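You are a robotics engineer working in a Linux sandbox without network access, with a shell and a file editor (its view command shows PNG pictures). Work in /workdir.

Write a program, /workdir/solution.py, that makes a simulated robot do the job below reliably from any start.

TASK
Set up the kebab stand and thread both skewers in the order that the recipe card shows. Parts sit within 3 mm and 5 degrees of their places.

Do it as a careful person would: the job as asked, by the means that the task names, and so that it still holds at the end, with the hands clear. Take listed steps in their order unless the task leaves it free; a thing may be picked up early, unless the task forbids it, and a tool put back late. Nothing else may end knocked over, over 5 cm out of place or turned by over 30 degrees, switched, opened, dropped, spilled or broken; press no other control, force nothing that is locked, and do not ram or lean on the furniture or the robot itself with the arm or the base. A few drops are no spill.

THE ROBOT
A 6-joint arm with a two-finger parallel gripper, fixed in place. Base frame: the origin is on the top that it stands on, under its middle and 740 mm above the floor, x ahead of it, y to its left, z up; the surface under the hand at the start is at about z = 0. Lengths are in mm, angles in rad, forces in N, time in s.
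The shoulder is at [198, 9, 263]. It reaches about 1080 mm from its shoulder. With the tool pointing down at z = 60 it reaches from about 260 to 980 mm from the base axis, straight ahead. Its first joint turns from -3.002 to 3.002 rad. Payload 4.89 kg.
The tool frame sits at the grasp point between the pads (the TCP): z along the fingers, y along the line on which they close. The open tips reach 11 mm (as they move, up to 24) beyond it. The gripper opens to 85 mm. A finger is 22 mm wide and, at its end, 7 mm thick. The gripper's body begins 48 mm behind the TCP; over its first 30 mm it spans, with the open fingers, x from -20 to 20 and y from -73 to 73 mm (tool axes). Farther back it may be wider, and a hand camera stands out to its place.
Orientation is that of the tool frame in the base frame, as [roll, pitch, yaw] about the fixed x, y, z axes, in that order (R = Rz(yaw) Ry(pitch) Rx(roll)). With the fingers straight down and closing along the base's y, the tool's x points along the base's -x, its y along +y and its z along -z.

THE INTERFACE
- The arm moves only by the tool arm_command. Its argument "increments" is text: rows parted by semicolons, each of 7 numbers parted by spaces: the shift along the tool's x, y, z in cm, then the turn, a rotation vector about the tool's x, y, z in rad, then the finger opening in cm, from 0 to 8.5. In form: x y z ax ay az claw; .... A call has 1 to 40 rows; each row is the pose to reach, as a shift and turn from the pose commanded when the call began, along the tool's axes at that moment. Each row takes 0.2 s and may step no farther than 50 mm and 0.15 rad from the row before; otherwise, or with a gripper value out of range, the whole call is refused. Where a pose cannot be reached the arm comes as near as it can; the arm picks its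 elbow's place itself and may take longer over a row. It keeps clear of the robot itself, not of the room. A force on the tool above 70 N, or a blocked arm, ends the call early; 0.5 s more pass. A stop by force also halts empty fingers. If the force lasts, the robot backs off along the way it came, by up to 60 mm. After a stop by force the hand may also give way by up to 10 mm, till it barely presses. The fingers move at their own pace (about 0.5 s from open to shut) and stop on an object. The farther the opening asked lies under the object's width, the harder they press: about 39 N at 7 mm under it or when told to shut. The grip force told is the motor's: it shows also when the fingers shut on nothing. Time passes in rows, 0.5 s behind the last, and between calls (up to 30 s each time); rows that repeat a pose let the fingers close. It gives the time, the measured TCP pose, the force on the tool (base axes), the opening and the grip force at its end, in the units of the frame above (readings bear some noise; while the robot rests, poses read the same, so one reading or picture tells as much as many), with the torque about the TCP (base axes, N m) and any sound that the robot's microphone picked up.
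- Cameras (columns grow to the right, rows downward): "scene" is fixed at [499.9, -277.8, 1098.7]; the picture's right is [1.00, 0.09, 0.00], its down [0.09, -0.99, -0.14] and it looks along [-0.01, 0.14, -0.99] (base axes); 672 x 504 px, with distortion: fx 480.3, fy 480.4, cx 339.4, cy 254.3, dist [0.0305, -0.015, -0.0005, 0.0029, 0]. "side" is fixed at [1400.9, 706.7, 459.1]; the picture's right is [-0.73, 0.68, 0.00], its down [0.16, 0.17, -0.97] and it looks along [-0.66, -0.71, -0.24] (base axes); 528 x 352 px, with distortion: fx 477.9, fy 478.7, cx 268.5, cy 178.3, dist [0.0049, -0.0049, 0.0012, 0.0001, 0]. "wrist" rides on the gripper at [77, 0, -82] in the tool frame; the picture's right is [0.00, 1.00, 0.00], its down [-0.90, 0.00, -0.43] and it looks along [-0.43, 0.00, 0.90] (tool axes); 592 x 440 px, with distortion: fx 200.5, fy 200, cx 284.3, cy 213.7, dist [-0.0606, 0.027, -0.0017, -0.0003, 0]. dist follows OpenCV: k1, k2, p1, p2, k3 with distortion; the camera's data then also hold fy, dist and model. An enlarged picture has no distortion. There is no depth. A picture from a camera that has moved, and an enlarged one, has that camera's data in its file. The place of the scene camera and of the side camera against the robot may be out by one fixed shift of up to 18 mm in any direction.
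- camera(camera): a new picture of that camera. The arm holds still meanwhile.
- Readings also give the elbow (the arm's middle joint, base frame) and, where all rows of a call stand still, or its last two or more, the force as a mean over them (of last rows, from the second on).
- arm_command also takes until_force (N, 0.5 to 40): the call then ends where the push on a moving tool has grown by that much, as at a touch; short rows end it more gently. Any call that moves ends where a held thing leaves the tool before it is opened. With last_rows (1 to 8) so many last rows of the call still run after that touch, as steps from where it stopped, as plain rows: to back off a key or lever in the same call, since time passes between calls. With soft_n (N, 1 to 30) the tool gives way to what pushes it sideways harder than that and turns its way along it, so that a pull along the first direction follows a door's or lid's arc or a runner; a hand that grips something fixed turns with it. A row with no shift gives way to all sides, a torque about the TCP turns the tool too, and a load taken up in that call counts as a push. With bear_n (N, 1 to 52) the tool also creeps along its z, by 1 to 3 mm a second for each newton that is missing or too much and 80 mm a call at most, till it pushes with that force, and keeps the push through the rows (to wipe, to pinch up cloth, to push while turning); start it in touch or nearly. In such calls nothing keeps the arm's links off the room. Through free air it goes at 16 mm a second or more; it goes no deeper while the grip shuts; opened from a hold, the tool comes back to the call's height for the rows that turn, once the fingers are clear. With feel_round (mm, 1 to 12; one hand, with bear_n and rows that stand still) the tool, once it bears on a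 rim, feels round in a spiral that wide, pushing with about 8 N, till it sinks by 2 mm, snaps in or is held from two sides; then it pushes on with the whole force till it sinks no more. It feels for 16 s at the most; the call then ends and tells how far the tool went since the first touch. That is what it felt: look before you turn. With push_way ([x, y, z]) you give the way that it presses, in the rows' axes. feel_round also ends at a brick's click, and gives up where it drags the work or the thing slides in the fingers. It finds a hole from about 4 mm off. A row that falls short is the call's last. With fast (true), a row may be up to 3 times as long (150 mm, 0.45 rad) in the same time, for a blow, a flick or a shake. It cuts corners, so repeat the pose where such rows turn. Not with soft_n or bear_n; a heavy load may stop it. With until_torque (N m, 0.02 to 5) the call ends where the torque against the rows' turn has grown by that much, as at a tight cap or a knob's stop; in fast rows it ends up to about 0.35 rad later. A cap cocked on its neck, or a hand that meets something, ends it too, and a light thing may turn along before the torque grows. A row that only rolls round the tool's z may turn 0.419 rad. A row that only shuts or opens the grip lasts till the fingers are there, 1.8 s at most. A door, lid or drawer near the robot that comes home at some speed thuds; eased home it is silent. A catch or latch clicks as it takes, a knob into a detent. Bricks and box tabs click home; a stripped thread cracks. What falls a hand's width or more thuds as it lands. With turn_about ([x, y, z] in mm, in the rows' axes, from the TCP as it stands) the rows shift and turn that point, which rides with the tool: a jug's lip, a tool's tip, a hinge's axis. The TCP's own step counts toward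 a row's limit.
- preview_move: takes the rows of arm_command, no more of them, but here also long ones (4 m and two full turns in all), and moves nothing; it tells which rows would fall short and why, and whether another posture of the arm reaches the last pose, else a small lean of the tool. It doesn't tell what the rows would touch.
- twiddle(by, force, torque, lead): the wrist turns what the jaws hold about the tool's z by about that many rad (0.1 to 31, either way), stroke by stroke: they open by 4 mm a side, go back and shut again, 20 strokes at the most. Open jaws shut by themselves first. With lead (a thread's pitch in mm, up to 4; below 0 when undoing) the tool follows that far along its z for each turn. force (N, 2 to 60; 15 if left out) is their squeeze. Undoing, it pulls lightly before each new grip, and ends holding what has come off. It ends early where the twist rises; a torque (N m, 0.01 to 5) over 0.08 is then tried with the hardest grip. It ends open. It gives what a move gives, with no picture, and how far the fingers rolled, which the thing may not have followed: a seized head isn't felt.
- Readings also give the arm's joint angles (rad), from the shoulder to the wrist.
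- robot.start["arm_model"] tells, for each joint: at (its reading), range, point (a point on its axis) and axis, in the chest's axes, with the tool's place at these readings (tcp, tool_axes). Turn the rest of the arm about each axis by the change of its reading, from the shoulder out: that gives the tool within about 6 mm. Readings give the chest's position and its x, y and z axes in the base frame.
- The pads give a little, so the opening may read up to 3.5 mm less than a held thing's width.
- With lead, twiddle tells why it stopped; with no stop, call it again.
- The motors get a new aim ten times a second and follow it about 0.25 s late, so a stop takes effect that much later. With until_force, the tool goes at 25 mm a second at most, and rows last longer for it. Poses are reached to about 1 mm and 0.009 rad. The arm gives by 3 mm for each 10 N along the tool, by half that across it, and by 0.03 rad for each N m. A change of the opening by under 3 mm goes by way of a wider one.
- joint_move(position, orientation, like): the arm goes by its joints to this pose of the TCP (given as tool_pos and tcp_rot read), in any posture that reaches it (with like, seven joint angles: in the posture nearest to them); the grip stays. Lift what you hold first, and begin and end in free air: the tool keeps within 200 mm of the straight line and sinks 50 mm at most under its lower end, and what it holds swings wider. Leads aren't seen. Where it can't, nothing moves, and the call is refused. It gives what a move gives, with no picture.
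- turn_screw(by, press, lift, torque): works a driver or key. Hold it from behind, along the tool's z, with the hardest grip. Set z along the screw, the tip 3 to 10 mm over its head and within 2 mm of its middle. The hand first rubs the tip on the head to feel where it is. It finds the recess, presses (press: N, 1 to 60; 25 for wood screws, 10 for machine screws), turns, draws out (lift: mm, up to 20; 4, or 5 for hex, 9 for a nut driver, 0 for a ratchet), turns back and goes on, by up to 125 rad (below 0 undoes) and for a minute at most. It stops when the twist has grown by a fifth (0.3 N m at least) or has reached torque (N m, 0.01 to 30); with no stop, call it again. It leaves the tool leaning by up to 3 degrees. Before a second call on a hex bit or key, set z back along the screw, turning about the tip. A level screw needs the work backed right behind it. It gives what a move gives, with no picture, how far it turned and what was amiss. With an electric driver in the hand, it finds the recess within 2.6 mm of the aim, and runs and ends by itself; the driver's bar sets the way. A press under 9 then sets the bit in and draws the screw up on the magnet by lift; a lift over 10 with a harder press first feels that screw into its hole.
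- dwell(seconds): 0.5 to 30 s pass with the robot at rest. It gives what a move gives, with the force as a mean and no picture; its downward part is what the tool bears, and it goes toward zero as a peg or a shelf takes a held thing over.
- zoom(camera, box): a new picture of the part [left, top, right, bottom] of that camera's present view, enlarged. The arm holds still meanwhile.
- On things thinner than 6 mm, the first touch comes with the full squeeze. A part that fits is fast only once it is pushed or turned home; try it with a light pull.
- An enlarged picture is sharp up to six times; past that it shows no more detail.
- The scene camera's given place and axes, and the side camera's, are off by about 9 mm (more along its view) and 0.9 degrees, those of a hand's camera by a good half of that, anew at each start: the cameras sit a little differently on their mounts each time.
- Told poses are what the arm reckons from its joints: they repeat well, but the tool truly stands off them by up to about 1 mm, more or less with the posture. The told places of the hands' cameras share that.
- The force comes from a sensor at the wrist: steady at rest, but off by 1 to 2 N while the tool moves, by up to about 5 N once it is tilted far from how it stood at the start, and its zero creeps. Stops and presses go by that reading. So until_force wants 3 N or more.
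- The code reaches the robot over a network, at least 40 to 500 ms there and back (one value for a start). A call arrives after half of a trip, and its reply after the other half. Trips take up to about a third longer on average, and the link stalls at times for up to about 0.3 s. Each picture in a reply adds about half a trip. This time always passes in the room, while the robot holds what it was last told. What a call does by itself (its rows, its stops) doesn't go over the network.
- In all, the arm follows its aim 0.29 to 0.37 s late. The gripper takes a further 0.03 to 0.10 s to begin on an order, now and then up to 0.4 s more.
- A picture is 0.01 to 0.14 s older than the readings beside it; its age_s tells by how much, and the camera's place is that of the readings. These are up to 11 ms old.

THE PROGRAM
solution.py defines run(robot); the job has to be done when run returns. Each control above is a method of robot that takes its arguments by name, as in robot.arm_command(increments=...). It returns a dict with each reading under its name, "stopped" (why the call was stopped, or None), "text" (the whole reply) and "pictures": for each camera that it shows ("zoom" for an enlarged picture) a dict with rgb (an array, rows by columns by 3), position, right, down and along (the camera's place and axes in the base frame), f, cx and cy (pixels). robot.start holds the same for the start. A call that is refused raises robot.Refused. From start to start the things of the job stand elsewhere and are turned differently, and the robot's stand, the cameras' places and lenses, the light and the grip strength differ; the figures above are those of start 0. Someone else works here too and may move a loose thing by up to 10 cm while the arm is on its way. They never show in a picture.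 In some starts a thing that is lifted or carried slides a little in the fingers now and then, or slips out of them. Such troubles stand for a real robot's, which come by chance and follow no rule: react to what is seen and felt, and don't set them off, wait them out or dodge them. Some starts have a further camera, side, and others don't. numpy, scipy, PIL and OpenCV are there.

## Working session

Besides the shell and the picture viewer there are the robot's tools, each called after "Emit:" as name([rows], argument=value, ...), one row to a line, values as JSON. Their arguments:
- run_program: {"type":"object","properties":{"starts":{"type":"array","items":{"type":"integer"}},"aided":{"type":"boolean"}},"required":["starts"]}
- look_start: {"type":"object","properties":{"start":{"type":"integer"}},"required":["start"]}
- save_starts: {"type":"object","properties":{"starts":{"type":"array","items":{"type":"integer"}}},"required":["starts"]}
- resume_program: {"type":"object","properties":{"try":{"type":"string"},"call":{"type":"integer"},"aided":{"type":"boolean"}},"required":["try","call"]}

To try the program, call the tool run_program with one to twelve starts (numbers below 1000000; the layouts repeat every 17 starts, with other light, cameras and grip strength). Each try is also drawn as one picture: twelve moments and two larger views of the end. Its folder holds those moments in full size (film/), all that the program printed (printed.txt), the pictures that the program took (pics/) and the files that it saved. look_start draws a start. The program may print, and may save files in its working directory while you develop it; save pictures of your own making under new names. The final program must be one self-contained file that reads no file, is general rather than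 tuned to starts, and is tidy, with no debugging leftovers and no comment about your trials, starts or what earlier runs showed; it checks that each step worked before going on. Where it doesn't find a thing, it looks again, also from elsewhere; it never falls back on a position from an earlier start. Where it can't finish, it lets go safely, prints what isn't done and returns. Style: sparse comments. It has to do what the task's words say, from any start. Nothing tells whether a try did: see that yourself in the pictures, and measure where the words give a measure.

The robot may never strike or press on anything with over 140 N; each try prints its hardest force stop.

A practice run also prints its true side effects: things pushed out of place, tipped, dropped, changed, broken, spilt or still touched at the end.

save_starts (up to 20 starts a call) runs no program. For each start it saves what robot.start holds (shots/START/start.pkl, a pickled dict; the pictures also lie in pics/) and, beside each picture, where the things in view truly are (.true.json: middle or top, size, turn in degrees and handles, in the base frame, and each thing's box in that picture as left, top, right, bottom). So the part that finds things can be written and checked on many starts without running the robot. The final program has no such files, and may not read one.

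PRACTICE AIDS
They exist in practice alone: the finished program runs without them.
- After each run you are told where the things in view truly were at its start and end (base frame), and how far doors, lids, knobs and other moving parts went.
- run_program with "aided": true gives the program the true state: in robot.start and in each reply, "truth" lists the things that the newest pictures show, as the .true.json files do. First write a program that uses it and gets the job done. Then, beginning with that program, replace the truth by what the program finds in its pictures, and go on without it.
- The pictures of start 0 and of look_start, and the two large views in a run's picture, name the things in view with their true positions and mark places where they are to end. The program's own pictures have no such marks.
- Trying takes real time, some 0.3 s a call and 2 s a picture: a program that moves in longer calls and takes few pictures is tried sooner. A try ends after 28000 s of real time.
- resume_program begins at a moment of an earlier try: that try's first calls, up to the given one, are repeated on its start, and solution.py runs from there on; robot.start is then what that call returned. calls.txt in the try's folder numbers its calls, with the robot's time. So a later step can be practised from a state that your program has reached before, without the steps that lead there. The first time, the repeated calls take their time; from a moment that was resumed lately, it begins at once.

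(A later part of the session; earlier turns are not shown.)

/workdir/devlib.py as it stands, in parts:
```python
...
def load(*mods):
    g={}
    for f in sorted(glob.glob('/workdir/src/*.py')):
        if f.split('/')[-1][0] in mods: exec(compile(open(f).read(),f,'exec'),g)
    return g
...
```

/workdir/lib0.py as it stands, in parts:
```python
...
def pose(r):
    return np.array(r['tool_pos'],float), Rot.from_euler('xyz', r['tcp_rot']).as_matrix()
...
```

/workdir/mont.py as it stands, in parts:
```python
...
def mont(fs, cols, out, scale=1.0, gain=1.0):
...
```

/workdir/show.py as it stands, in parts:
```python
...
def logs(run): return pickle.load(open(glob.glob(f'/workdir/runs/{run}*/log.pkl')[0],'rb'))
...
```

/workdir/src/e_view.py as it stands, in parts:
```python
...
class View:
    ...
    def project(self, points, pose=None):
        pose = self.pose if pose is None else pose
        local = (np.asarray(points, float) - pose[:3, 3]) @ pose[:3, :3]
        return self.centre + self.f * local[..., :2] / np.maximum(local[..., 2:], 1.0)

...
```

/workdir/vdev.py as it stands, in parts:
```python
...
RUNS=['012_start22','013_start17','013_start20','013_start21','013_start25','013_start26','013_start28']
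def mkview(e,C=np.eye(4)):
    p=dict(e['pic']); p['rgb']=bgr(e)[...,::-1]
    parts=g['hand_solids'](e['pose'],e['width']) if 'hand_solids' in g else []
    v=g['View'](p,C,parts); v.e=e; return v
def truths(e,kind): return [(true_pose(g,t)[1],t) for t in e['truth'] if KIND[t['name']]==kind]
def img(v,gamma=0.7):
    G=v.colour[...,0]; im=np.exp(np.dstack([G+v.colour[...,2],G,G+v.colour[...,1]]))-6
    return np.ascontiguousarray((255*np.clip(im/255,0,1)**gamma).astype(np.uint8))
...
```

```bash
cd /workdir && cat src/e_view.py src/f_fit.py src/g_find.py
```

```text
# ---------------------------------------------------------------- pictures

def camera_pose(picture):
    pose = shift(*picture['position'])
    axes = np.column_stack([picture['right'], picture['down'], picture['along']])
    pose[:3, :3] = Rotation.from_matrix(axes).as_matrix()
    return pose


def sample(image, pixels):
    flat = pixels.reshape(-1, 2).astype(np.float32)
    flat = np.resize(flat, (len(flat) // 1000 + 1, 1000, 2))
    values = cv2.remap(image, flat, None, cv2.INTER_LINEAR, borderMode=cv2.BORDER_REPLICATE)
    return values.reshape(-1, *image.shape[2:])[:pixels.size // 2].reshape(*pixels.shape[:-1], *image.shape[2:])


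class View:
    """A picture without distortion, as log green, log red/green and log blue/green."""

    def __init__(self, picture, correction, robot_parts):
        rgb = np.asarray(picture['rgb'], np.float32)
        self.f, self.centre = picture['f'], np.array([picture['cx'], picture['cy']])
        self.size = np.array(rgb.shape[1::-1])
        self.covered = np.ones(rgb.shape[:2], np.float32)
        if 'dist' in picture:
            lens = np.array([[self.f, 0, picture['cx']], [0, picture['fy'], picture['cy']], [0, 0, 1]])
            ideal = np.array([[self.f, 0, picture['cx']], [0, self.f, picture['cy']], [0, 0, 1]])
            maps = cv2.initUndistortRectifyMap(lens, np.array(picture['dist'], float), None, ideal,
                                               rgb.shape[1::-1], cv2.CV_32FC1)
            rgb = cv2.remap(rgb, *maps, cv2.INTER_LINEAR, borderMode=cv2.BORDER_REPLICATE)
            self.covered = cv2.remap(self.covered, *maps, cv2.INTER_NEAREST)
        self.covered[[0, 1, -2, -1]] = self.covered[:, [0, 1, -2, -1]] = 0
        red, green, blue = np.log(cv2.GaussianBlur(rgb, (0, 0), 0.8) + 6).transpose(2, 0, 1)
        self.colour = np.dstack([green, red - green, blue - green])
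        self.told = camera_pose(picture)
        self.pose = self.told @ correction
        self.robot_parts = robot_parts

    def project(self, points, pose=None):
        pose = self.pose if pose is None else pose
        local = (np.asarray(points, float) - pose[:3, 3]) @ pose[:3, :3]
        return self.centre + self.f * local[..., :2] / np.maximum(local[..., 2:], 1.0)

    def shows(self, points, solids=()):
        shown = sample(self.covered, self.project(points)) > 0.99
        for solid in [*self.robot_parts, *solids]:
            shown &= ~solid.hides(points, self.pose[:3, 3])
        return shown


# ---------------------------------------------------------------- measuring by edges

def block(x, y, low, high, radius):
    ball = radius * unit(grid(*[(-1, -0.4, 0.4, 1)] * 3))
    corners = grid((radius - x, x - radius), (radius - y, y - radius), (low + radius, high - radius))
    return (corners[:, None] + ball).reshape(-1, 3)


def food_outline(profile, bore, face):
    top = profile[-1][1]
    parts = [Outline(np.vstack([ring(r, side * z) for r, z in profile for side in (1, -1)]), 60)]
    parts += [Outline(ring(bore, side * top), 24, side, True) for side in (1, -1)]
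    return parts + [Outline(ring(face, side * top), 48, side) for side in (1, -1) if face]


# The hull of some points; it may lie on the upper or lower face, and may be the rim of a dark hole.
Outline = collections.namedtuple('Outline', 'points samples face hole', defaults=(0, False))
OUTLINES = {
    'stand': [Outline(block(100.2, 50.2, 0, STAND_TOP, 4), 150)] + [Outline(ring(4.2, SOCKET_TOP, x=x), 16, 1, True) for x in SOCKETS],
    'trough': [Outline(block(90, 29, 0, 17, 0.5), 130)] + [Outline(ring(11, 1, x=x), 30) for x in SOCKETS],
    'holder': [Outline(block(75, 25, 0, HOLDER_TOP, 4), 100)],
    'board': [Outline(block(140, 85, 0, BOARD_TOP, 3), 100)],
    'card': [Outline(apply(CARD_FACE, grid((-210, 210), (0, 297), (0,))), 150)],
    'skewer': [Outline(np.vstack([ring(13, 0), ring(13, DISC)]), 48), Outline(np.vstack([ring(2.5, 5), ring(2.5, TIP - 8)]), 48)],
    'potato': food_outline([(19.7, 0), (19, 4), (16.7, 8), (12.6, 11.5), (8, 13.5), (4, 14)], 3.9, 0),
    'shallot': food_outline([(17.6, 0), (17, 4), (15.5, 8), (12.2, 12)], 4.15, 12.2),
    'zucchini': food_outline([(20, 0), (20, 8), (19, 10)], 4.15, 18.7),
    'tomato': food_outline([(16, 0), (15.2, 4), (13, 8), (9, 11.7), (4.5, 13.5)], 4, 0),
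}


def outline(view, kind, pose, others):
    """The points of a thing's outlines that the view shows, their normals in the picture, and which ring a hole."""
    eye = apply(np.linalg.inv(pose), [view.pose[:3, 3]])[0]
    points, normals, holes = [], [], []
    for cloud, count, face, hole in OUTLINES[kind]:
        if face and face * unit(eye - cloud.mean(0))[2] < 0.2:
            continue
        pixels = view.project(apply(pose, cloud))
        loop = cv2.convexHull(pixels.astype(np.float32), returnPoints=False)[:, 0]
        loop = np.r_[loop, loop[0]]
        sides = np.diff(pixels[loop], axis=0)
        way = np.r_[0, np.linalg.norm(sides, axis=1).cumsum()]
        stops = (np.arange(count) + 0.5) * way[-1] / count
        points.append(np.column_stack([np.interp(stops, way, values) for values in cloud[loop].T]))
        normals.append(unit(sides[np.searchsorted(way, stops) - 1][:, ::-1] * [1, -1]))
        holes += [hole] * count
    shown = view.shows(apply(pose, np.vstack(points)), others)
    return np.vstack(points)[shown], np.vstack(normals)[shown], np.array(holes)[shown]


def edges(view, pixels, normals, holes, reach):
    """The strongest edges along each normal: their offsets in pixels, and strengths from 0 to 1."""
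    steps = np.arange(-int(reach) - 3, int(reach) + 4)
    along = pixels[:, None] + steps[:, None] * normals[:, None]
    across = np.array([-2, 0, 2])[:, None, None, None] * (normals[:, None, ::-1] * [1, -1])
    change = ndimage.gaussian_filter1d(sample(view.colour, along + across).mean(0), 0.9, axis=1, order=1)
    size = np.linalg.norm(change * [1, 2.5, 2.5], axis=2) * ((change[..., 0] > 0) | ~holes[:, None])
    before, here, after = size[:, 1:-3], size[:, 2:-2], size[:, 3:-1]
    offsets = steps[2:-2] + 0.5 * np.clip((after - before) / np.maximum(2 * here - before - after, 1e-6), -1, 1)
    peaks = here * ((here >= before) & (here > after))
    best = np.argsort(-peaks, axis=1)[:, :6]
    peaks = np.take_along_axis(peaks, best, 1) ** 2
    return np.take_along_axis(offsets, best, 1), peaks / (peaks + 0.04 ** 2) * (peaks / (peaks[:, :1] + 1e-9)) ** 0.15


def slopes(view, pose, points, normals):
    """How far each point moves along its normal with a step of the thing, and of the camera."""
    relative = np.linalg.inv(view.pose) @ pose
    local = apply(relative, points)
    push = np.column_stack([normals, -(normals * local[:, :2]).sum(1) / local[:, 2]]) * view.f / local[:, 2:]
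    own = push @ relative[:3, :3]
    return np.hstack([own, np.cross(points, own)]), -np.hstack([push, np.cross(local, push)])


class Fit:
    """Lays a thing's outlines on the edges of a picture.

    The doubt tells how far the pose may be off, along and about the axes of the pivot. The score is the
    share of the outlines that lies on edges.
    """

    def __init__(self, view, kind, pose, doubt, others=(), pivot=None):
        self.view, self.pose, self.score, self.count = view, pose, 0.0, 0
        pivot = pose if pivot is None else pivot
        local, doubt, gone = np.linalg.inv(pivot) @ pose, np.array(doubt, float), np.zeros(6)
        guesses = np.random.default_rng(0).normal(size=(400, 6)) * (np.arange(400) > 0)[:, None]
        grain = max(0.6, 0.2 * view.f / np.linalg.norm(pose[:3, 3] - view.pose[:3, 3]))
        for spread in (1.0, 0.3, 0.1, 0.03):
            points, normals, holes = outline(view, kind, self.pose, others)
            if len(points) < 16:
                self.score = 0.0
                return
            pixels = view.project(apply(self.pose, points))
            slope = slopes(view, pivot, apply(local, points), normals)[0] * doubt
            reach = min(2.5 * spread * np.linalg.norm(slope, axis=1).mean(), 70) + 4 * grain
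            offsets, strengths = edges(view, pixels, normals, holes, reach)

            def nearness(steps, slack):
                return strengths * np.exp(-0.5 * ((offsets - (steps @ slope.T)[..., None]) / slack) ** 2)

            tries = spread * guesses[:len(guesses) if spread > 0.2 else 1]
            step = tries[np.argmax(nearness(tries, reach / 7).max(2).mean(1) - 0.01 * ((tries + gone) ** 2).sum(1))]
            for slack in np.geomspace(max(reach / 7, 1.5 * grain), max(reach / 20, 1.5 * grain), 8):
                shares = nearness(step, slack)
                shares /= shares.sum(1, keepdims=True) + 0.15
                weighted = slope.T * 0.15 / grain ** 2
                step = np.linalg.solve(weighted * shares.sum(1) @ slope + np.eye(6),
                                       weighted @ (shares * offsets).sum(1) - gone)
            gone += step
            pivot = pivot @ nudge(step * doubt)
            self.pose = pivot @ local
            self.score, self.count = nearness(step, 2 * grain).max(1).mean(), len(points)
            self.points, self.normals, self.weights = points, normals, shares.sum(1)
            self.pixels = pixels + normals * ((shares * offsets).sum(1) / (self.weights + 1e-9))[:, None]

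    @property
    def evidence(self):
        return (self.score - 0.2) * self.count


def fit_piece(view, kind, pose, doubt, others, pivot):
    """Fits a piece of food whose axis may point anywhere; the pivot is at its middle."""
    first = Fit(view, kind, pose, np.r_[doubt, 0.1, 0.1, 0.1], others, pivot)
    pivot = shift(*(first.pose - pose)[:3, 3]) @ pivot
    tilts = [turn(z=side * DEG) @ turn(tilt * DEG) for tilt, step in ((22, 60), (45, 36), (68, 30), (90, 30))
             for side in range(0, 180 if tilt == 90 else 360, step)]
    fits = [first] + [Fit(view, kind, shift(*first.pose[:3, 3]) @ shift(*-pose[:3, 3]) @ pose @ tilt,
                          np.r_[np.minimum(doubt, (2, 2, 5)), 0.15, 0.15, 0.15], others, pivot) for tilt in tilts]
    return max(fits, key=lambda fit: fit.evidence + 2 * (fit is first))


def hand_eye(fits):
    """The pose of a thing and the correction of the camera's mount that agree best with all fits."""
    doubt = np.array([30, 30, 0.7, 0.002, 0.002, 0.3, 6, 6, 12, 0.012, 0.012, 0.012])
    gone, start = np.zeros(12), fits[0].pose[:3]
    start = shift(*start[:2, 3]) @ turn(z=np.arctan2(start[1, 0], start[0, 0]))
    for slack in (20, 5, 2, 1, 1, 1):
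        pose, correction = start @ nudge(gone[:6] * doubt[:6]), nudge(gone[6:] * doubt[6:])
        normal, pull = np.eye(12), -gone
        for fit in fits:
            fit.view.pose = fit.view.told @ correction
            miss = ((fit.pixels - fit.view.project(apply(pose, fit.points))) * fit.normals).sum(1)
            slope = np.hstack(slopes(fit.view, pose, fit.points, fit.normals)) * doubt
            weighted = slope.T * 0.2 * fit.weights / (1 + (miss / slack) ** 2)
            normal, pull = normal + weighted @ slope, pull + weighted @ miss
        gone = gone + np.linalg.solve(normal, pull)
    return pose, correction


# ---------------------------------------------------------------- finding by colour

# Ranges of log green, log red/green and log blue/green, less those of the table.
COLOURS = {
    'table': ((-1.0, 0.45), (-0.09, 0.06), (-0.07, 0.15)),
    'iron': ((-2.5, -0.25), (-0.28, -0.09), (0.14, 0.42)),
    'steel': ((-0.4, 1.5), (-0.27, -0.11), (0.15, 0.42)),
    'grey': ((-1.5, 1.5), (-0.28, -0.07), (0.11, 0.42)),
    'paper': ((-1.5, 1.2), (-0.23, -0.09), (0.14, 0.36)),
    'white': ((0.1, 1.2), (-0.21, -0.1), (0.17, 0.34)),
    'holder': ((-1.1, 0.4), (-0.02, 0.18), (-0.4, -0.05)),
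    'potato': ((-1.0, 0.7), (-0.05, 0.16), (-0.45, -0.08)),
    'shallot': ((-1.6, 1.0), (-0.115, 0.5), (0.22, 0.8)),
    'zucchini': ((-1.8, 1.2), (-0.9, -0.11), (-0.9, 0.11)),
    'tomato': ((-2.2, 0.8), (0.25, 1.6), (-0.5, 0.3)),
}


def sides(x, y, z):
    return ([grid(np.linspace(-0.8 * x, 0.8 * x, 7), (end,), (z,)) for end in (-y, y)]
            + [grid((end,), np.linspace(-0.7 * y, 0.7 * y, 5), (z,)) for end in (-x, x)])


def slab(colour, x, y, z, margin, share=0.9):
    inside = np.vstack(sides(x - margin, y - margin, z) + sides(x / 2, y / 2, z))
    outside = sides(x + 2 * margin, y + 2 * margin, z / 2)
    return ([(colour, inside[end * inside[:, 0] >= 0], share) for end in (1, -1)]
            + [('not ' + colour, side, 0.8) for side in outside] + [('ground', np.vstack(outside), 0.6)])


def on_card(xs, ys):
    return apply(CARD_FACE, grid(xs, ys, (0,)))


# For each kind: the search's step, the turns to try, and which colour what share of some points should show.
PATTERNS = {
    'board': (12, range(0, 180, 5), slab('white', 140, 85, BOARD_TOP, 12)),
    'card': (16, range(0, 360, 5), [
        *[('paper', on_card(end * np.linspace(20, 195, 6), (16, 35)), 0.9) for end in (1, -1)],
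        *[('paper', on_card((end * 150, end * 195), np.linspace(20, 260, 7)), 0.85) for end in (1, -1)],
        *[('ground', grid(end * np.linspace(20, 200, 5), (-20,), (0,)), 0.7) for end in (1, -1)],
        *[('ground', grid((end * 232, end * 250), (-10, 10, 30), (0,)), 0.75) for end in (1, -1)],
        ('print', on_card(np.linspace(-170, 170, 6), np.linspace(40, 200, 4)), 0.7)]),
    'stand': (10, range(0, 180, 6), slab('iron', 100, 50, STAND_TOP, 10)),
    'holder': (4, range(0, 180, 5), [('holder', grid((-62, -15, 0, 15, 62), (-16, 0, 16), (0,)) + HOLDER_TOP * UP, 0.5)]
               + [('grey', ring(7, HOLDER_TOP + DISC, 8, x), 0.85) for x in (-40, 40)]
               + [('not grey', ring(19, HOLDER_TOP, 12, x), 0.8) for x in (-40, 40)]),
    'trough': (7, range(0, 180, 5), slab('steel', 90, 29, 11, 8, 0.85)),
    'skewer': (3, (0,), [('grey', np.vstack([ring(5, DISC, 6), ring(9, DISC, 10)]), 0.8), ('holder', ring(19, 0, 16), 0.65)]),
    **{kind: (4, (0,), [(kind, np.vstack([ring(0.17 * size[0], 3, 6), ring(0.36 * size[0], 3, 12)]), 0.85),
                        ('not ' + kind, ring(0.5 * size[0] + 11, 0, 16), 0.85), ('ground', ring(45, -12, 16), 0.55)])
       for kind, size in FOODS.items()},
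}
LEVEL = {'skewer': HOLDER_TOP, **{kind: size[1] / 2 for kind, size in FOODS.items()}}


def table_colour(view, middle):
    points = middle + grid(np.arange(-350, 350, 10), np.arange(-350, 350, 10), (0,))
    colours = sample(view.colour, view.project(points[view.shows(points)]))
    colours = colours[colours[:, 1] - colours[:, 2] > np.percentile(colours[:, 1] - colours[:, 2], 60)]
    colour = np.median(colours, 0)
    for spread in (0.1, 0.05):
        colour = np.median(colours[np.linalg.norm(colours[:, 1:] - colour[1:], axis=1) < spread], 0)
    return colour


def likeness(colour, name):
    low, high = np.array(COLOURS[name]).T
    return np.clip(0.5 + (np.minimum(colour - low, high - colour) / [0.2, 0.05, 0.05]).min(-1), 0, 1)


class Search:
    """Looks for the things' patterns of colour in one view, taken at half its size."""

    def __init__(self, view, table):
        self.view, self.eye = view, view.pose[:3, 3]
        pixels = np.dstack(np.meshgrid(*[np.arange(1, n, 2) for n in view.size]))
        self.colour = sample(view.colour, pixels) - table
        self.rays = unit(np.dstack([(pixels - view.centre) / view.f, np.ones(pixels.shape[:2])])) @ view.pose[:3, :3].T
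        self.far = (self.eye + 2000 * self.rays).reshape(-1, 3)
        self.open = view.shows(self.far).reshape(pixels.shape[:2])
        self.covers = {}

    def account_for(self, thing):
        """Keeps a large thing that is known from being taken for another."""
        covered = thing.solids()[0].hides(self.far, self.eye).reshape(self.open.shape)
        self.covers[thing.kind] = ndimage.binary_dilation(covered, iterations=2)

    def layer(self, name):
        if name.startswith('not '):
            return 1 - self.layer(name[4:])
        if name == 'ground':
            return np.max([likeness(self.colour, 'table'), *self.covers.values()], 0)
        if name == 'print':
            return np.minimum((ndimage.grey_closing(self.colour[..., 0], 9) - ndimage.minimum_filter(self.colour[..., 0], 9)) / 0.4, 1)
        layer = likeness(self.colour, name)
        for kind in {'card', {'steel': 'board', 'paper': 'board', 'potato': 'holder'}.get(name)} & set(self.covers):
            layer[self.covers[kind]] = 0
        return layer

    def find(self, kind, reach):
        """Places that match, the best first: (score, pose)."""
        step, turns, groups = PATTERNS[kind]
        level = LEVEL.get(kind, 0.0)
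        layers = {name: cv2.merge([np.pad(layer * self.open, 1).astype(np.float32) for layer in (self.layer(name), 1.0)])
                  for name in {group[0] for group in groups}}
        rays = self.rays[(layers[groups[0][0]][1:-1, 1:-1, 0] > 0.6) & (self.rays[..., 2] < -0.4)]
        far = (level + groups[0][1][:, 2].min() - self.eye[2]) / rays[:, 2]
        places = np.unique(np.round((self.eye[:2] + far[:, None] * rays[:, :2])[far < reach] / step), axis=0) * step
        places = np.column_stack([places, np.full(len(places), level)])
        scores = np.ones((len(turns), len(places)))
        for score, angle in zip(scores, turns):
            if kind == 'card':
                score *= unit(self.eye - places) @ (turn(z=angle * DEG) @ CARD_FACE)[:3, 2] > 0.15
            for name, points, share in sorted(groups, key=lambda group: len(group[1])):
                alive = score > 0.2
                pixels = self.view.project(places[alive, None] + apply(turn(z=angle * DEG), points))
                shown, known = sample(layers[name], pixels / 2 + 0.5).mean(1).T
                lack = np.maximum(share * known - shown, 0) / 0.3
                score[alive] *= np.exp(-lack * (1 + lack) / 2) * (0.7 + 0.27 * known + 0.03 * shown)
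        found, best = [], scores.max(0, initial=0)
        while best.max(initial=0) > 0.2 and len(found) < 4:
            k = best.argmax()
            near = np.linalg.norm(places - places[k], axis=1)
            top = (near < 3 * step) & (best > 0.98 * best[k])
            found.append((best[k], shift(*places[top].mean(0)) @ turn(z=turns[scores[:, k].argmax()] * DEG)))
            best[near < 7 * step] = 0
        return found
```

```bash
cd /workdir && cat src/h_eyes.py src/i_job.py dev_truth.py; cat vdev.py
```

```text
# ---------------------------------------------------------------- looking

SIGHT = unit(np.array([-0.2, 0.0, 1.0]))


class Eyes:
    """Keeps the list of things up to date from pictures."""

    def __init__(self, robot, arm):
        self.robot, self.arm, self.things = robot, arm, arm.things
        self.correction = np.eye(4)
        self.wide = View(robot.start['pictures']['wrist'], self.correction)
        self.mount = np.linalg.inv(arm.pose) @ self.wide.told

    def picture(self, points=None):
        """The hand camera's whole view, or the part of it that holds these points."""
        if points is None:
            return View(self.robot.camera(camera='wrist')['pictures']['wrist'], self.correction)
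        pixels = self.wide.project(points, self.arm.pose @ self.mount @ self.correction)
        low, high = np.clip([pixels.min(0), pixels.max(0)], 0, self.wide.size)
        half = min(((high - low + 8) / self.wide.size).max(), 1.0) * self.wide.size / 2
        half = np.maximum(half, self.wide.size / 12)
        middle = np.clip((low + high) / 2, half, self.wide.size - half)
        box = [int(round(v)) for v in np.r_[middle - half, middle + half]]
        return View(self.robot.zoom(camera='wrist', box=box)['pictures']['zoom'], self.correction)

    def go_and_see(self, point, distance, sight=-UP, roll=None):
        """Brings the camera to where it sees the point along about this line of sight."""
        arm = self.arm
        turns = np.array([turn(z=side * DEG) @ turn(y=tilt * DEG) @ turn(z=(spin - side) * DEG) @ DOWN
                          for tilt in (0, 15, 30, 45) for side in range(0, 360 if tilt else 1, 30)
                          for spin in range(0, 360, 20)])
        lines = turns[:, :3, :3] @ SIGHT
        turns[:, :3, 3] = point - distance * lines - turns[:, :3, :3] @ self.mount[:3, 3]
        q = arm.kin.joints(turns)
        own, room = arm.gauge(arm.opening)(q)
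        cost = np.arccos(np.clip(lines @ sight, -1, 1)) / 0.15 + np.linalg.norm((q - arm.q) * LEVER, axis=1) / 250
        if roll is not None:
            cost += 6 * np.abs(q[:, 5] - roll)
        usable = np.flatnonzero((own > 20) & (room > 45))
        for k in usable[np.argsort(cost[usable])][:40:13]:
            try:
                return arm.travel(turns[k], effort=150)
            except Trouble:
                continue
        raise Trouble('no place to look from')


# ---------------------------------------------------------------- the job

GRASP = {'trough': 48.0, 'skewer': 0.0, **{kind: size[0] - 6.0 for kind, size in FOODS.items()}}


class Seat:
    """A place on the stand, and the heights over it where a thing enters and where it is let go."""

    def __init__(self, kind, x, z):
        self.kind, self.pose = kind, shift(x, 0, z)
        tip = SOCKET_TOP + TIP
        if kind in FOODS:
            self.entry, self.release = tip + FOODS[kind][1] / 2 - z, max(tip - 50 - z, 0.0)
        else:
            self.entry, self.release = SOCKET_TOP - STAND_TOP if kind == 'trough' else FOOT, 0.0


class Job:
    def __init__(self, robot):
        self.arm = Arm(robot, [])
        self.eyes = Eyes(robot, self.arm)

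    def do(self):
        arm, eyes = self.arm, self.eyes
        arm.slide(shift(z=max(380 - arm.pose[2, 3], 1)) @ arm.pose, 35)
        eyes.survey()
        eyes.calibrate()
        seats = [Seat('trough', 0, STAND_TOP)] + [Seat('skewer', x, SOCKET_TOP) for x in SOCKETS]
        level = SOCKET_TOP + DISC
        for kind in eyes.read_card():
            seats += [Seat(kind, x, level + FOODS[kind][1] / 2) for x in SOCKETS]
            level += FOODS[kind][1]
        for seat in seats:
            for _ in range(3):
                try:
                    self.take(seat)
                    self.put(seat)
                    break
                except Trouble as trouble:
                    print(trouble)
                    arm.grip(min(arm.width + 15, 85))
                    arm.load = None
                    arm.slide(shift(z=max(230 - arm.pose[2, 3], 1)) @ arm.pose)
                    eyes.survey()

    def goal(self, seat):
        return self.eyes.stand.pose @ seat.pose @ shift(z=seat.release)

    def take(self, seat):
        arm, eyes = self.arm, self.eyes
        thing = eyes.find(seat.kind)
        hold, pose, opening = choose_grip(arm, thing, self.goal(seat), seat.entry - seat.release + 12)
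        arm.opening = opening
        for _ in range(4):
            arm.travel(shift(z=HOVER) @ pose)
            eyes.inspect(thing)
            _, pose, opening = stance(arm, thing.kind, thing.pose, hold, HOVER, arm.q)
            if pose is None:
                hold, pose, opening = choose_grip(arm, thing, self.goal(seat), seat.entry - seat.release + 12)
            arm.opening = opening
            far, turned = apart(arm.pose, shift(z=HOVER) @ pose)
            if far < 25 and turned < 0.4:
                break
        arm.slide(shift(z=HOVER - 20) @ pose)
        if arm.slide(pose, 8, force=8):
            raise Trouble(f'the fingers met something by the {thing.kind}')
        arm.grip(GRASP[thing.kind])
        print('grip', thing.kind, arm.width, arm.squeeze, step_between(pose, arm.pose).round(3))
        if abs(arm.width - WIDTH[thing.kind] + 1) > 3.5 or arm.width < GRASP[thing.kind] + 1:
            raise Trouble(f'the fingers did not get the {thing.kind}')
        arm.load, arm.hold = thing, np.linalg.inv(arm.pose) @ thing.pose
        arm.hold[1, 3] = 0
        arm.slide(shift(z=50) @ arm.pose)

    def put(self, seat):
        arm, eyes, thing = self.arm, self.eyes, self.arm.load
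        rise = seat.entry - seat.release
        _, end, opening = stance(arm, thing.kind, self.goal(seat), arm.hold, rise + 12, arm.q, load=True)
        if end is None:
            raise Trouble(f'no room to set the {thing.kind}')
        arm.travel(shift(z=rise + 12) @ end)
        eyes.align(seat)
        arm.slide(shift(z=rise + 4) @ end)
        print('over', step_between(shift(z=rise + 4) @ end, arm.pose).round(3))
        touched = arm.slide(shift(z=-3 * (seat.release == 0)) @ end, 5, force=5)
        print('put', touched, step_between(end, arm.pose).round(3))
        if arm.pose[2, 3] > end[2, 3] + 5:
            arm.slide(shift(z=rise + 12) @ end)
            raise Trouble(f'the {thing.kind} did not go on')
        arm.load = None
        arm.grip(opening)
        thing.pose, thing.done = eyes.stand.pose @ seat.pose, True
        arm.slide(shift(z=max(HOVER, rise + 25)) @ arm.pose)
        eyes.seated(thing)


import pickle, time
KIND={'iron kebab stand':'stand','drip trough':'trough','steel skewer':'skewer','baby potato':'potato','shallot chunk':'shallot','zucchini round':'zucchini','cherry tomato':'tomato','skewer holder':'holder','kebab recipe card':'card','white prep board':'board'}
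def true_pose(t):
    k=KIND[t['name']]; c=np.array(t['centre'],float); yaw=np.radians(t['yaw'])
    if k in('stand','trough'): return k,shift(c[0],c[1],t['foot_top_z'][0])@turn(z=yaw)
    if k=='holder': return k,shift(c[0],c[1],0)@turn(z=yaw+np.pi/2)
    if k=='board': return k,shift(c[0],c[1],0)@turn(z=yaw+(np.pi/2 if t['size'][0]<t['size'][1] else 0))
    if k=='card': return k,shift(c[0],c[1],0)@turn(z=yaw)@shift(0,-96.5,0)
    if k=='skewer': return k,shift(c[0],c[1],c[2]-50.5)
    return k,shift(*c)
class Tap:
    def __init__(s,robot): s.robot=robot; s.start=robot.start; s.log=[]; s.truth=robot.start.get('truth',[]); s.job=None; s.label=''; s.n=0
    def __getattr__(s,name):
        f=getattr(s.robot,name)
        if name=='Refused': return f
        def call(**k):
            r=f(**k); s.n+=1
            if r.get('truth'): s.truth=r['truth']
            if r.get('stopped'): print('   stop:',r['stopped'][:90],r.get('gripper_width'),r.get('grip_force'))
            if name=='preview_move' and 'short' in r['text']: print('   preview:',r['text'][:120])
            if 'sound' in r.get('text','') or 'thud' in r.get('text',''): print('   ',[l for l in r['text'].split('\n') if 'sound' in l or 'thud' in l])
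            if name in('camera','zoom'):
                a=s.job.arm; p=dict(list(r['pictures'].values())[0]); p['rgb']=cv2.imencode('.png',p['rgb'][...,::-1])[1]
                s.log.append(dict(n=s.n,label=s.label,camera=k['camera'],pic=p,truth=r.get('truth'),pose=a.pose.copy(),q=a.q.copy(),width=a.width,load=a.load and a.load.kind,hold=None if a.hold is None else a.hold.copy(),things=[(t.kind,t.pose.copy(),t.done) for t in a.things],target=getattr(s,'target',None)))
            return r
        return call
Base=Eyes
class Eyes(Base):
    def sync(s):
        for t in s.robot.truth:
            k,P=true_pose(t); same=[o for o in s.things if o.kind==k]
            o=min(same,key=lambda o:np.linalg.norm(o.place-P[:3,3]),default=None)
            if o is None or (len(same)<(2 if k in FOODS or k=='skewer' else 1) and np.linalg.norm(o.place-P[:3,3])>20): s.things.append(Thing(k,P))
            elif o is not s.arm.load and not o.done: o.pose=P
        s.stand=[o for o in s.things if o.kind=='stand'][0]
    def snap(s,label,points=None,target=None):
        s.robot.label=label; s.robot.target=target and (target.kind,target.pose.copy()); s.picture(points); s.sync()
    def survey(s):
        s.sync()
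        mid=np.mean([o.place for o in s.things if o.kind!='card'],0)*[1,1,0]
        for roll in (-1.5,0.3):
            s.go_and_see(mid,480,roll=roll); s.snap('survey')
        s.robot.label='scene'; s.robot.camera(camera='scene'); s.sync()
    def box(s,t,hx,hy,zs): return apply(t.pose,grid((-hx,hx),(-hy,hy),zs))
    def calibrate(s):
        for k,roll in enumerate((2.3,0.8,-0.8,-2.3)):
            a=k*2.4; s.go_and_see(s.stand.place,(330,260)[k%2],unit(np.array([0.5*np.cos(a),0.5*np.sin(a),-1])),roll)
            s.snap('calib',s.box(s.stand,112,62,(0,12)))
            if k%2==0: s.snap('calibwide')
    def read_card(s):
        c=[o for o in s.things if o.kind=='card'][0]; F=c.pose@CARD_FACE
        s.go_and_see(apply(F,[(0,140,0)])[0],420,unit(-F[:3,2]-0.7*UP)); s.snap('card',apply(F,grid((-225,225),(-15,310),(0,))))
        return list(FOODS)
    def find(s,kind): return min([o for o in s.things if o.kind==kind and not o.done],key=lambda o:np.linalg.norm(o.place-s.stand.place))
    def inspect(s,t):
        s.snap('hoverwide',None,t)
        s.snap('hover',s.box(t,*{'trough':(105,44,(0,17)),'skewer':(45,45,(0,40))}.get(t.kind,(45,45,(0,)))),t)
    def align(s,seat):
        t=s.arm.load
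        if t.kind=='trough': P=np.vstack([s.box(s.stand,105,55,(0,12)),s.box(t,95,34,(0,17))])
        else: P=np.vstack([s.box(s.stand,105,55,(0,12)),s.box(t,22,22,(-14,14))])
        s.snap('align',P,t)
        if t.kind!='trough': s.snap('held',s.box(t,24,24,(-14,14)),t)
    def seated(s,t):
        s.snap('seated',s.box(t,*{'trough':(105,55,(0,17))}.get(t.kind,(40,40,(-25,25)))),t)
def run(robot):
    tap=Tap(robot); job=Job(tap); tap.job=job; t0=time.time()
    try:
        job.do()
        for a in (0.5,2.5):
            job.eyes.go_and_see(job.eyes.stand.place+[0,0,80],300,unit(job.eyes.stand.pose[:3,:3]@[0.2,np.cos(a),-0.9])); job.eyes.snap('final',job.eyes.box(job.eyes.stand,105,55,(0,160)))
    except Trouble as e: print('TROUBLE',e)
    finally:
        pickle.dump(tap.log,open('log.pkl','wb')); print('real',time.time()-t0,'calls',tap.n)
import numpy as np, cv2, pickle, glob, time
from devlib import load, true_pose, KIND
from show import logs, bgr
from mont import mont
np.set_printoptions(precision=2,suppress=True,linewidth=200)
g=load(*'abcdefg'); globals().update(g)
RUNS=['012_start22','013_start17','013_start20','013_start21','013_start25','013_start26','013_start28']
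def mkview(e,C=np.eye(4)):
    p=dict(e['pic']); p['rgb']=bgr(e)[...,::-1]
    parts=g['hand_solids'](e['pose'],e['width']) if 'hand_solids' in g else []
    v=g['View'](p,C,parts); v.e=e; return v
def truths(e,kind): return [(true_pose(g,t)[1],t) for t in e['truth'] if KIND[t['name']]==kind]
def img(v,gamma=0.7):
    G=v.colour[...,0]; im=np.exp(np.dstack([G+v.colour[...,2],G,G+v.colour[...,1]]))-6
    return np.ascontiguousarray((255*np.clip(im/255,0,1)**gamma).astype(np.uint8))
def draw(im,v,parts,pose,others=(),col=(0,255,0)):
    P,N,_=g['outline'](v,parts,pose,others)
    for p in v.project(g['apply'](pose,P)): cv2.circle(im,(int(round(p[0]*16)),int(round(p[1]*16))),14,col,-1,cv2.LINE_AA,4)
    return im
def calib(L,verbose=False):
    fits=[]
    for e in L:
        if e['label']=='calib':
            v=mkview(e); P=truths(e,'stand')[0][0]
            fits.append(g['Fit'](v,'stand',P,(8,8,6,.015,.015,.03)))
    S,C=g['hand_eye'](fits)
    if verbose:
        print('score',np.array([f.score for f in fits]),'stand err',g['step_between'](P,S)*[1,1,1,57,57,57],'C',g['step_between'](np.eye(4),C)*[1,1,1,57,57,57])
        for f in fits:
            miss=((f.pixels-f.view.project(g['apply'](S,f.points)))*f.normals).sum(1); k=f.weights>.5; sock=f.points[:,2]>30
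            print('    rms %.2f mean plate %.2f sock %.2f'%(np.sqrt((miss[k]**2).mean()),miss[k&~sock].mean(),miss[k&sock].mean()),end='')
        print()
    return S,C,fits
if __name__=='__main__':
    for r in RUNS:
        t=time.time(); print(r); S,C,fits=calib(logs(r),True)
```

```bash
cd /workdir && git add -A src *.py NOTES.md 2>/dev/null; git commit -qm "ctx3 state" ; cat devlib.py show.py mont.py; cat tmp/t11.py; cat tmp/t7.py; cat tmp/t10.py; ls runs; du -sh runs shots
```

```text
import numpy as np, glob
from tools import *
KIND={'iron kebab stand':'stand','drip trough':'trough','steel skewer':'skewer','baby potato':'potato','shallot chunk':'shallot','zucchini round':'zucchini','cherry tomato':'tomato','skewer holder':'holder','kebab recipe card':'card','white prep board':'board'}
def load(*mods):
    g={}
    for f in sorted(glob.glob('/workdir/src/*.py')):
        if f.split('/')[-1][0] in mods: exec(compile(open(f).read(),f,'exec'),g)
    return g
def true_pose(g,t):
    k=KIND[t['name']]; c=np.array(t['centre'],float); shift,turn=g['shift'],g['turn']; yaw=np.radians(t['yaw'])
    if k in('stand','trough'): return k,shift(c[0],c[1],t['foot_top_z'][0])@turn(z=yaw)
    if k=='holder': return k,shift(c[0],c[1],0)@turn(z=yaw+np.pi/2)
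    if k=='board': return k,shift(c[0],c[1],0)@turn(z=yaw+(np.pi/2 if t['size'][0]<t['size'][1] else 0))
    if k=='card': return k,shift(c[0],c[1],0)@turn(z=yaw)@shift(0,-96.5,0)
    if k=='skewer': return k,shift(c[0],c[1],c[2]-50.5)
    return k,shift(*c)
def layout(g,i):
    out=[]
    for j in range(i%17,200,17):
        for t in truth(j):
            k,P=true_pose(g,t)
            if not any(o.kind==k and np.linalg.norm(o.place-P[:3,3])<8 for o in out): 
                out.append(g['Thing'](k,P)); out[-1].tilt=t['tilt']
    if not any(o.kind=='holder' for o in out):
        a,b=[o.place for o in out if o.kind=='skewer']; d=b-a
        out.append(g['Thing']('holder',g['shift'](*((a+b)/2)[:2],0)@g['turn'](z=np.arctan2(d[1],d[0]))))
    if i%17==10:
        out.append(g['Thing']('card',g['shift'](-102,-566,0)@g['turn'](z=np.radians(135.8)))); out.append(g['Thing']('board',g['shift'](255,-662,0)@g['turn'](z=np.radians(47))))
    return out
import sys,pickle,cv2,numpy as np,glob
from mont import mont
def logs(run): return pickle.load(open(glob.glob(f'/workdir/runs/{run}*/log.pkl')[0],'rb'))
def bgr(e): return cv2.imdecode(e['pic']['rgb'],1)
if __name__=='__main__':
    L=logs(sys.argv[1]); sel=sys.argv[2].split(',')
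    ims=[]
    for e in L:
        if e['label'] in sel or str(e['n']) in sel:
            im=np.clip(bgr(e)*1.3,0,255).astype(np.uint8); cv2.putText(im,f"{e['n']} {e['label']}",(5,22),0,0.8,(0,255,255),2); ims.append(im)
    mont(ims,int(sys.argv[3]),'tmp/a.png',float(sys.argv[4]))
import sys, cv2, numpy as np
def mont(fs, cols, out, scale=1.0, gain=1.0):
    ims=[cv2.imread(f) if isinstance(f,str) else f for f in fs]
    h=max(i.shape[0] for i in ims); w=max(i.shape[1] for i in ims)
    ims=[cv2.copyMakeBorder(i,0,h-i.shape[0],0,w-i.shape[1],cv2.BORDER_CONSTANT) for i in ims]
    while len(ims)%cols: ims.append(ims[0]*0)
    m=np.vstack([np.hstack(ims[k:k+cols]) for k in range(0,len(ims),cols)])
    if gain!=1: m=np.clip(m*gain,0,255).astype(np.uint8)
    if scale!=1: m=cv2.resize(m,None,fx=scale,fy=scale,interpolation=cv2.INTER_AREA)
    cv2.imwrite(out,m)
if __name__=='__main__':
    mont(sys.argv[4:],int(sys.argv[1]),'tmp/a.png',float(sys.argv[2]),float(sys.argv[3]))
import sys; sys.path.insert(0,'/workdir')
from vdev import *
cal=pickle.load(open('tmp/cal.pkl','rb')); ims=[]; rng=np.random.default_rng(1); E={}
for r in RUNS:
    L=logs(r); S,C=cal[r]
    for e in L:
        if e['label'] in('hover','held') and e['target'][0] in FOODS:
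            k,P0=e['target']; P,t=min(truths(e,k),key=lambda a:np.linalg.norm(a[0][:3,3]-P0[:3,3]))
            v=mkview(e,C); t0=time.time()
            if e['label']=='hover':
                G=shift(*(P[:2,3]+rng.normal(size=2)*3),FOODS[k][1]/2+(10 if P[2,3]>FOODS[k][1]/2+7 else 0)); f=fit_piece(v,k,G,(6,6,4),(),G)
            else:
                G=e['pose']@shift(rng.normal()*2,0,rng.normal()*2)@e['hold']; piv=e['pose'].copy(); piv[:3,3]=G[:3,3]; f=fit_piece(v,k,G,(4,.7,4),(),piv)
            tl=min(lean(f.pose),np.pi-lean(f.pose))/DEG; tt=min(t['tilt'],180-t['tilt']); d=(f.pose-P)[:3,3]
            if e['label']=='held': d=d@e['pose'][:3,:3]
            bad=abs(tl-tt)>4 or np.linalg.norm(d)>3.5
            if not bad: E.setdefault((k,e['label']),[]).append(np.r_[d,tl-tt,f.score])
            if bad or tt>3:
                print(r,e['n'],e['label'],k,'tilt',round(tl),tt,d,'%.2f %.1fs'%(f.score,time.time()-t0),'BAD'*int(bad))
                im=draw(img(v),v,k,f.pose); c=v.project(f.pose[None,:3,3])[0]; s=30*v.f/np.linalg.norm(v.pose[:3,3]-P[:3,3])
                im=cv2.resize(cv2.getRectSubPix(im,(int(2*s),int(2*s)),tuple(c)),(240,240)); cv2.putText(im,'%s %d %.2f'%(r[-2:],e['n'],f.score),(3,16),0,0.55,(0,255,255),1); ims.append(im)
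for k,a in E.items(): a=np.array(a); print(k,len(a),'mean',a.mean(0),'sd',a.std(0),'min score %.2f'%a[:,4].min())
mont(ims,7,'tmp/a.png')
import sys; sys.path.insert(0,'/workdir')
from vdev import *
from tools import start
from devlib import layout
import os
def robot_solids(st):
    kin=Kinematics(st); q=np.delete(st['joint angles'],2)[None]
    poses,c,r=kin.arm_balls(q); hb=hand_balls(85)
    return [PLATE]+MAST+COLUMN+[Solid(shift(*p),(0,0,0),rr) for p,rr in zip(c[0],r)]+[Solid(poses[0]@shift(0,0,-70),(45,75,90))]
for i in [int(a) for a in sys.argv[1:]] or sorted(int(d) for d in os.listdir('shots')):
    st=start(i); p=st['pictures']['scene']; v=View(p,np.eye(4),[]); T=layout(g,i)
    mid=v.pose[:3,3]-v.pose[:3,2]*v.pose[2,3]/v.pose[2,2]
    t0=time.time(); wood=table_colour(v,mid); S=Search(v,wood); out=[]
    for k in PATTERNS:
        F=S.find(k,2200); s=''
        for n,(sc,P) in enumerate(F[:3 if k in FOODS or k=='skewer' else 2]):
            d=min([np.linalg.norm((o.place-P[:3,3])[:2]) for o in T if o.kind==k],default=999)
            if sc>.3: s+=' %d%s'%(sc*100,'' if d<50 else '*%d'%d if d<120 else '*')
        out.append(k[:2]+s)
        if F and k in('card',)+FLAT and F[0][0]>.5: S.account_for(Thing(k,F[0][1]))
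    print(i,'|'.join(out),'%.1fs'%(time.time()-t0))
import sys; sys.path.insert(0,'/workdir')
from vdev import *
cal=pickle.load(open('tmp/cal.pkl','rb')); ims=[]
for r in RUNS[:6]:
    L=logs(r); S,C=cal[r]; e=[e for e in L if e['label']=='card'][0]; v=mkview(e,C); P=truths(e,'card')[0][0]
    f=Fit(v,'card',P,(12,12,3,.02,.005,.05)); print(r,f.score,f.count,step_between(P,f.pose)*[1,1,1,57,57,57])
    X,Y=np.meshgrid(np.arange(-220,220,.7),np.arange(310,-10,-.7))
    px=v.project(apply(f.pose@CARD_FACE,np.dstack([X,Y,0*X]).reshape(-1,3))).reshape(*X.shape,2).astype(np.float32)
    im=cv2.remap(img(v,.8),px,None,cv2.INTER_LINEAR)
    if not ims:
        for x in range(-200,201,50): cv2.putText(im,str(x),(int((x+220)/.7),450),0,.4,(255,0,0),1); im[440:,int((x+220)/.7)]=(255,0,0)
        for y in range(0,301,25): cv2.putText(im,str(y),(0,int((310-y)/.7)),0,.4,(255,0,0),1); im[int((310-y)/.7),::4]=(255,0,0)
    ims.append(im)
mont(ims,3,'tmp/a.png')
for r in RUNS:
    L=logs(r); S,C=cal[r]; e=[e for e in L if e['label']=='card'][0]; v=mkview(e,C); P=truths(e,'card')[0][0] if truths(e,'card') else [t[1] for t in e['things'] if t[0]=='card'][0]
    f=Fit(v,'card',P,(12,12,1,.01,.002,.05)); wood=table_colour(mkview(L[0],C),np.mean([t['centre'] for t in L[0]['truth']],0)*[1,1,0])
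    M=np.array([[likeness(sample(v.colour,v.project(apply(f.pose,on_card(np.arange(-12,13)-76+133.3*(k%3),np.arange(-12,13)+257-86.7*(k//3)))))-wood,kind).sum() for k in range(9)] for kind in FOODS])
    print(r,round(f.score,2),wood); print(M.astype(int))
002_start3
003_start3
004_start3
005_start1
006_start1
007_start1
008_start10
009_start10
012_start22
013_start17
013_start20
013_start21
013_start25
013_start26
013_start28
441M	runs
188M	shotsbash: git: command not found
```

View /workdir/start0/pics/000_scene.png

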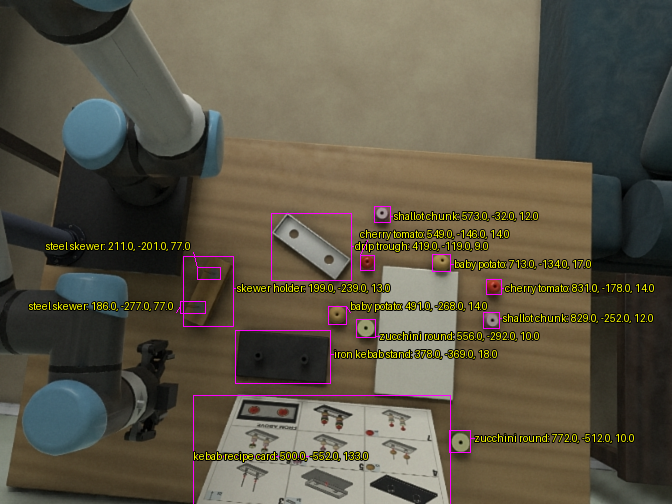

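```bash
cd /workdir && mkdir -p old/src_ctx3 && cp src/*.py old/src_ctx3/ && cat > tmp/t12.py <<'EOF'
import sys; sys.path.insert(0,'/workdir')
from vdev import *
cal=pickle.load(open('tmp/cal.pkl','rb')); ims=[]
for r in RUNS:
    L=logs(r); S,C=cal[r]
    for e in L:
        if e['label'] in('hover','held') and e['target'][0] in sys.argv[1:]:
            k,P0=e['target']; P,t=min(truths(e,k),key=lambda a:np.linalg.norm(a[0][:3,3]-P0[:3,3]))
            v=mkview(e,C); im=img(v); c=v.project(P[None,:3,3])[0]; s=26*v.f/np.linalg.norm(v.pose[:3,3]-P[:3,3])
            im=cv2.resize(cv2.getRectSubPix(im,(int(2*s),int(2*s)),tuple(c)),(240,240)); cv2.putText(im,'%s %d %d'%(r[-2:],e['n'],t['tilt']),(3,16),0,0.55,(0,255,255),1); ims.append(im)
mont(ims,7,'tmp/a.png')
EOF
python tmp/t12.py tomato
```

```text
(no output)
```

View /workdir/tmp/a.png

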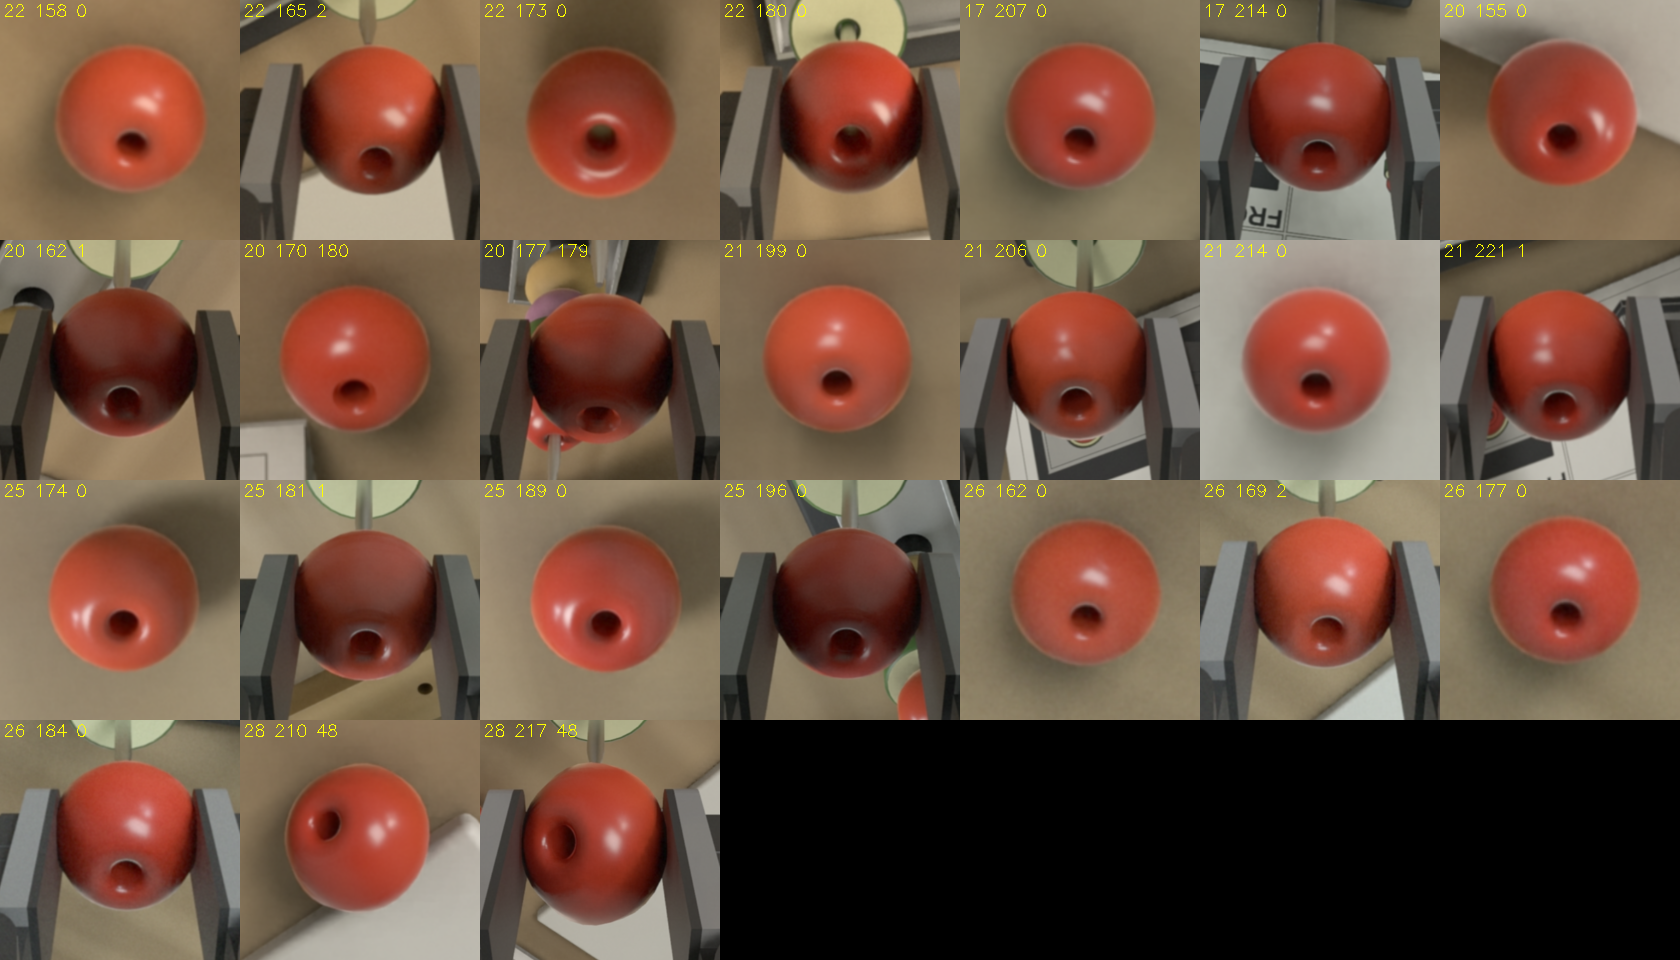

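```bash
cd /workdir && python tmp/t12.py potato
```

```text
(no output)
```

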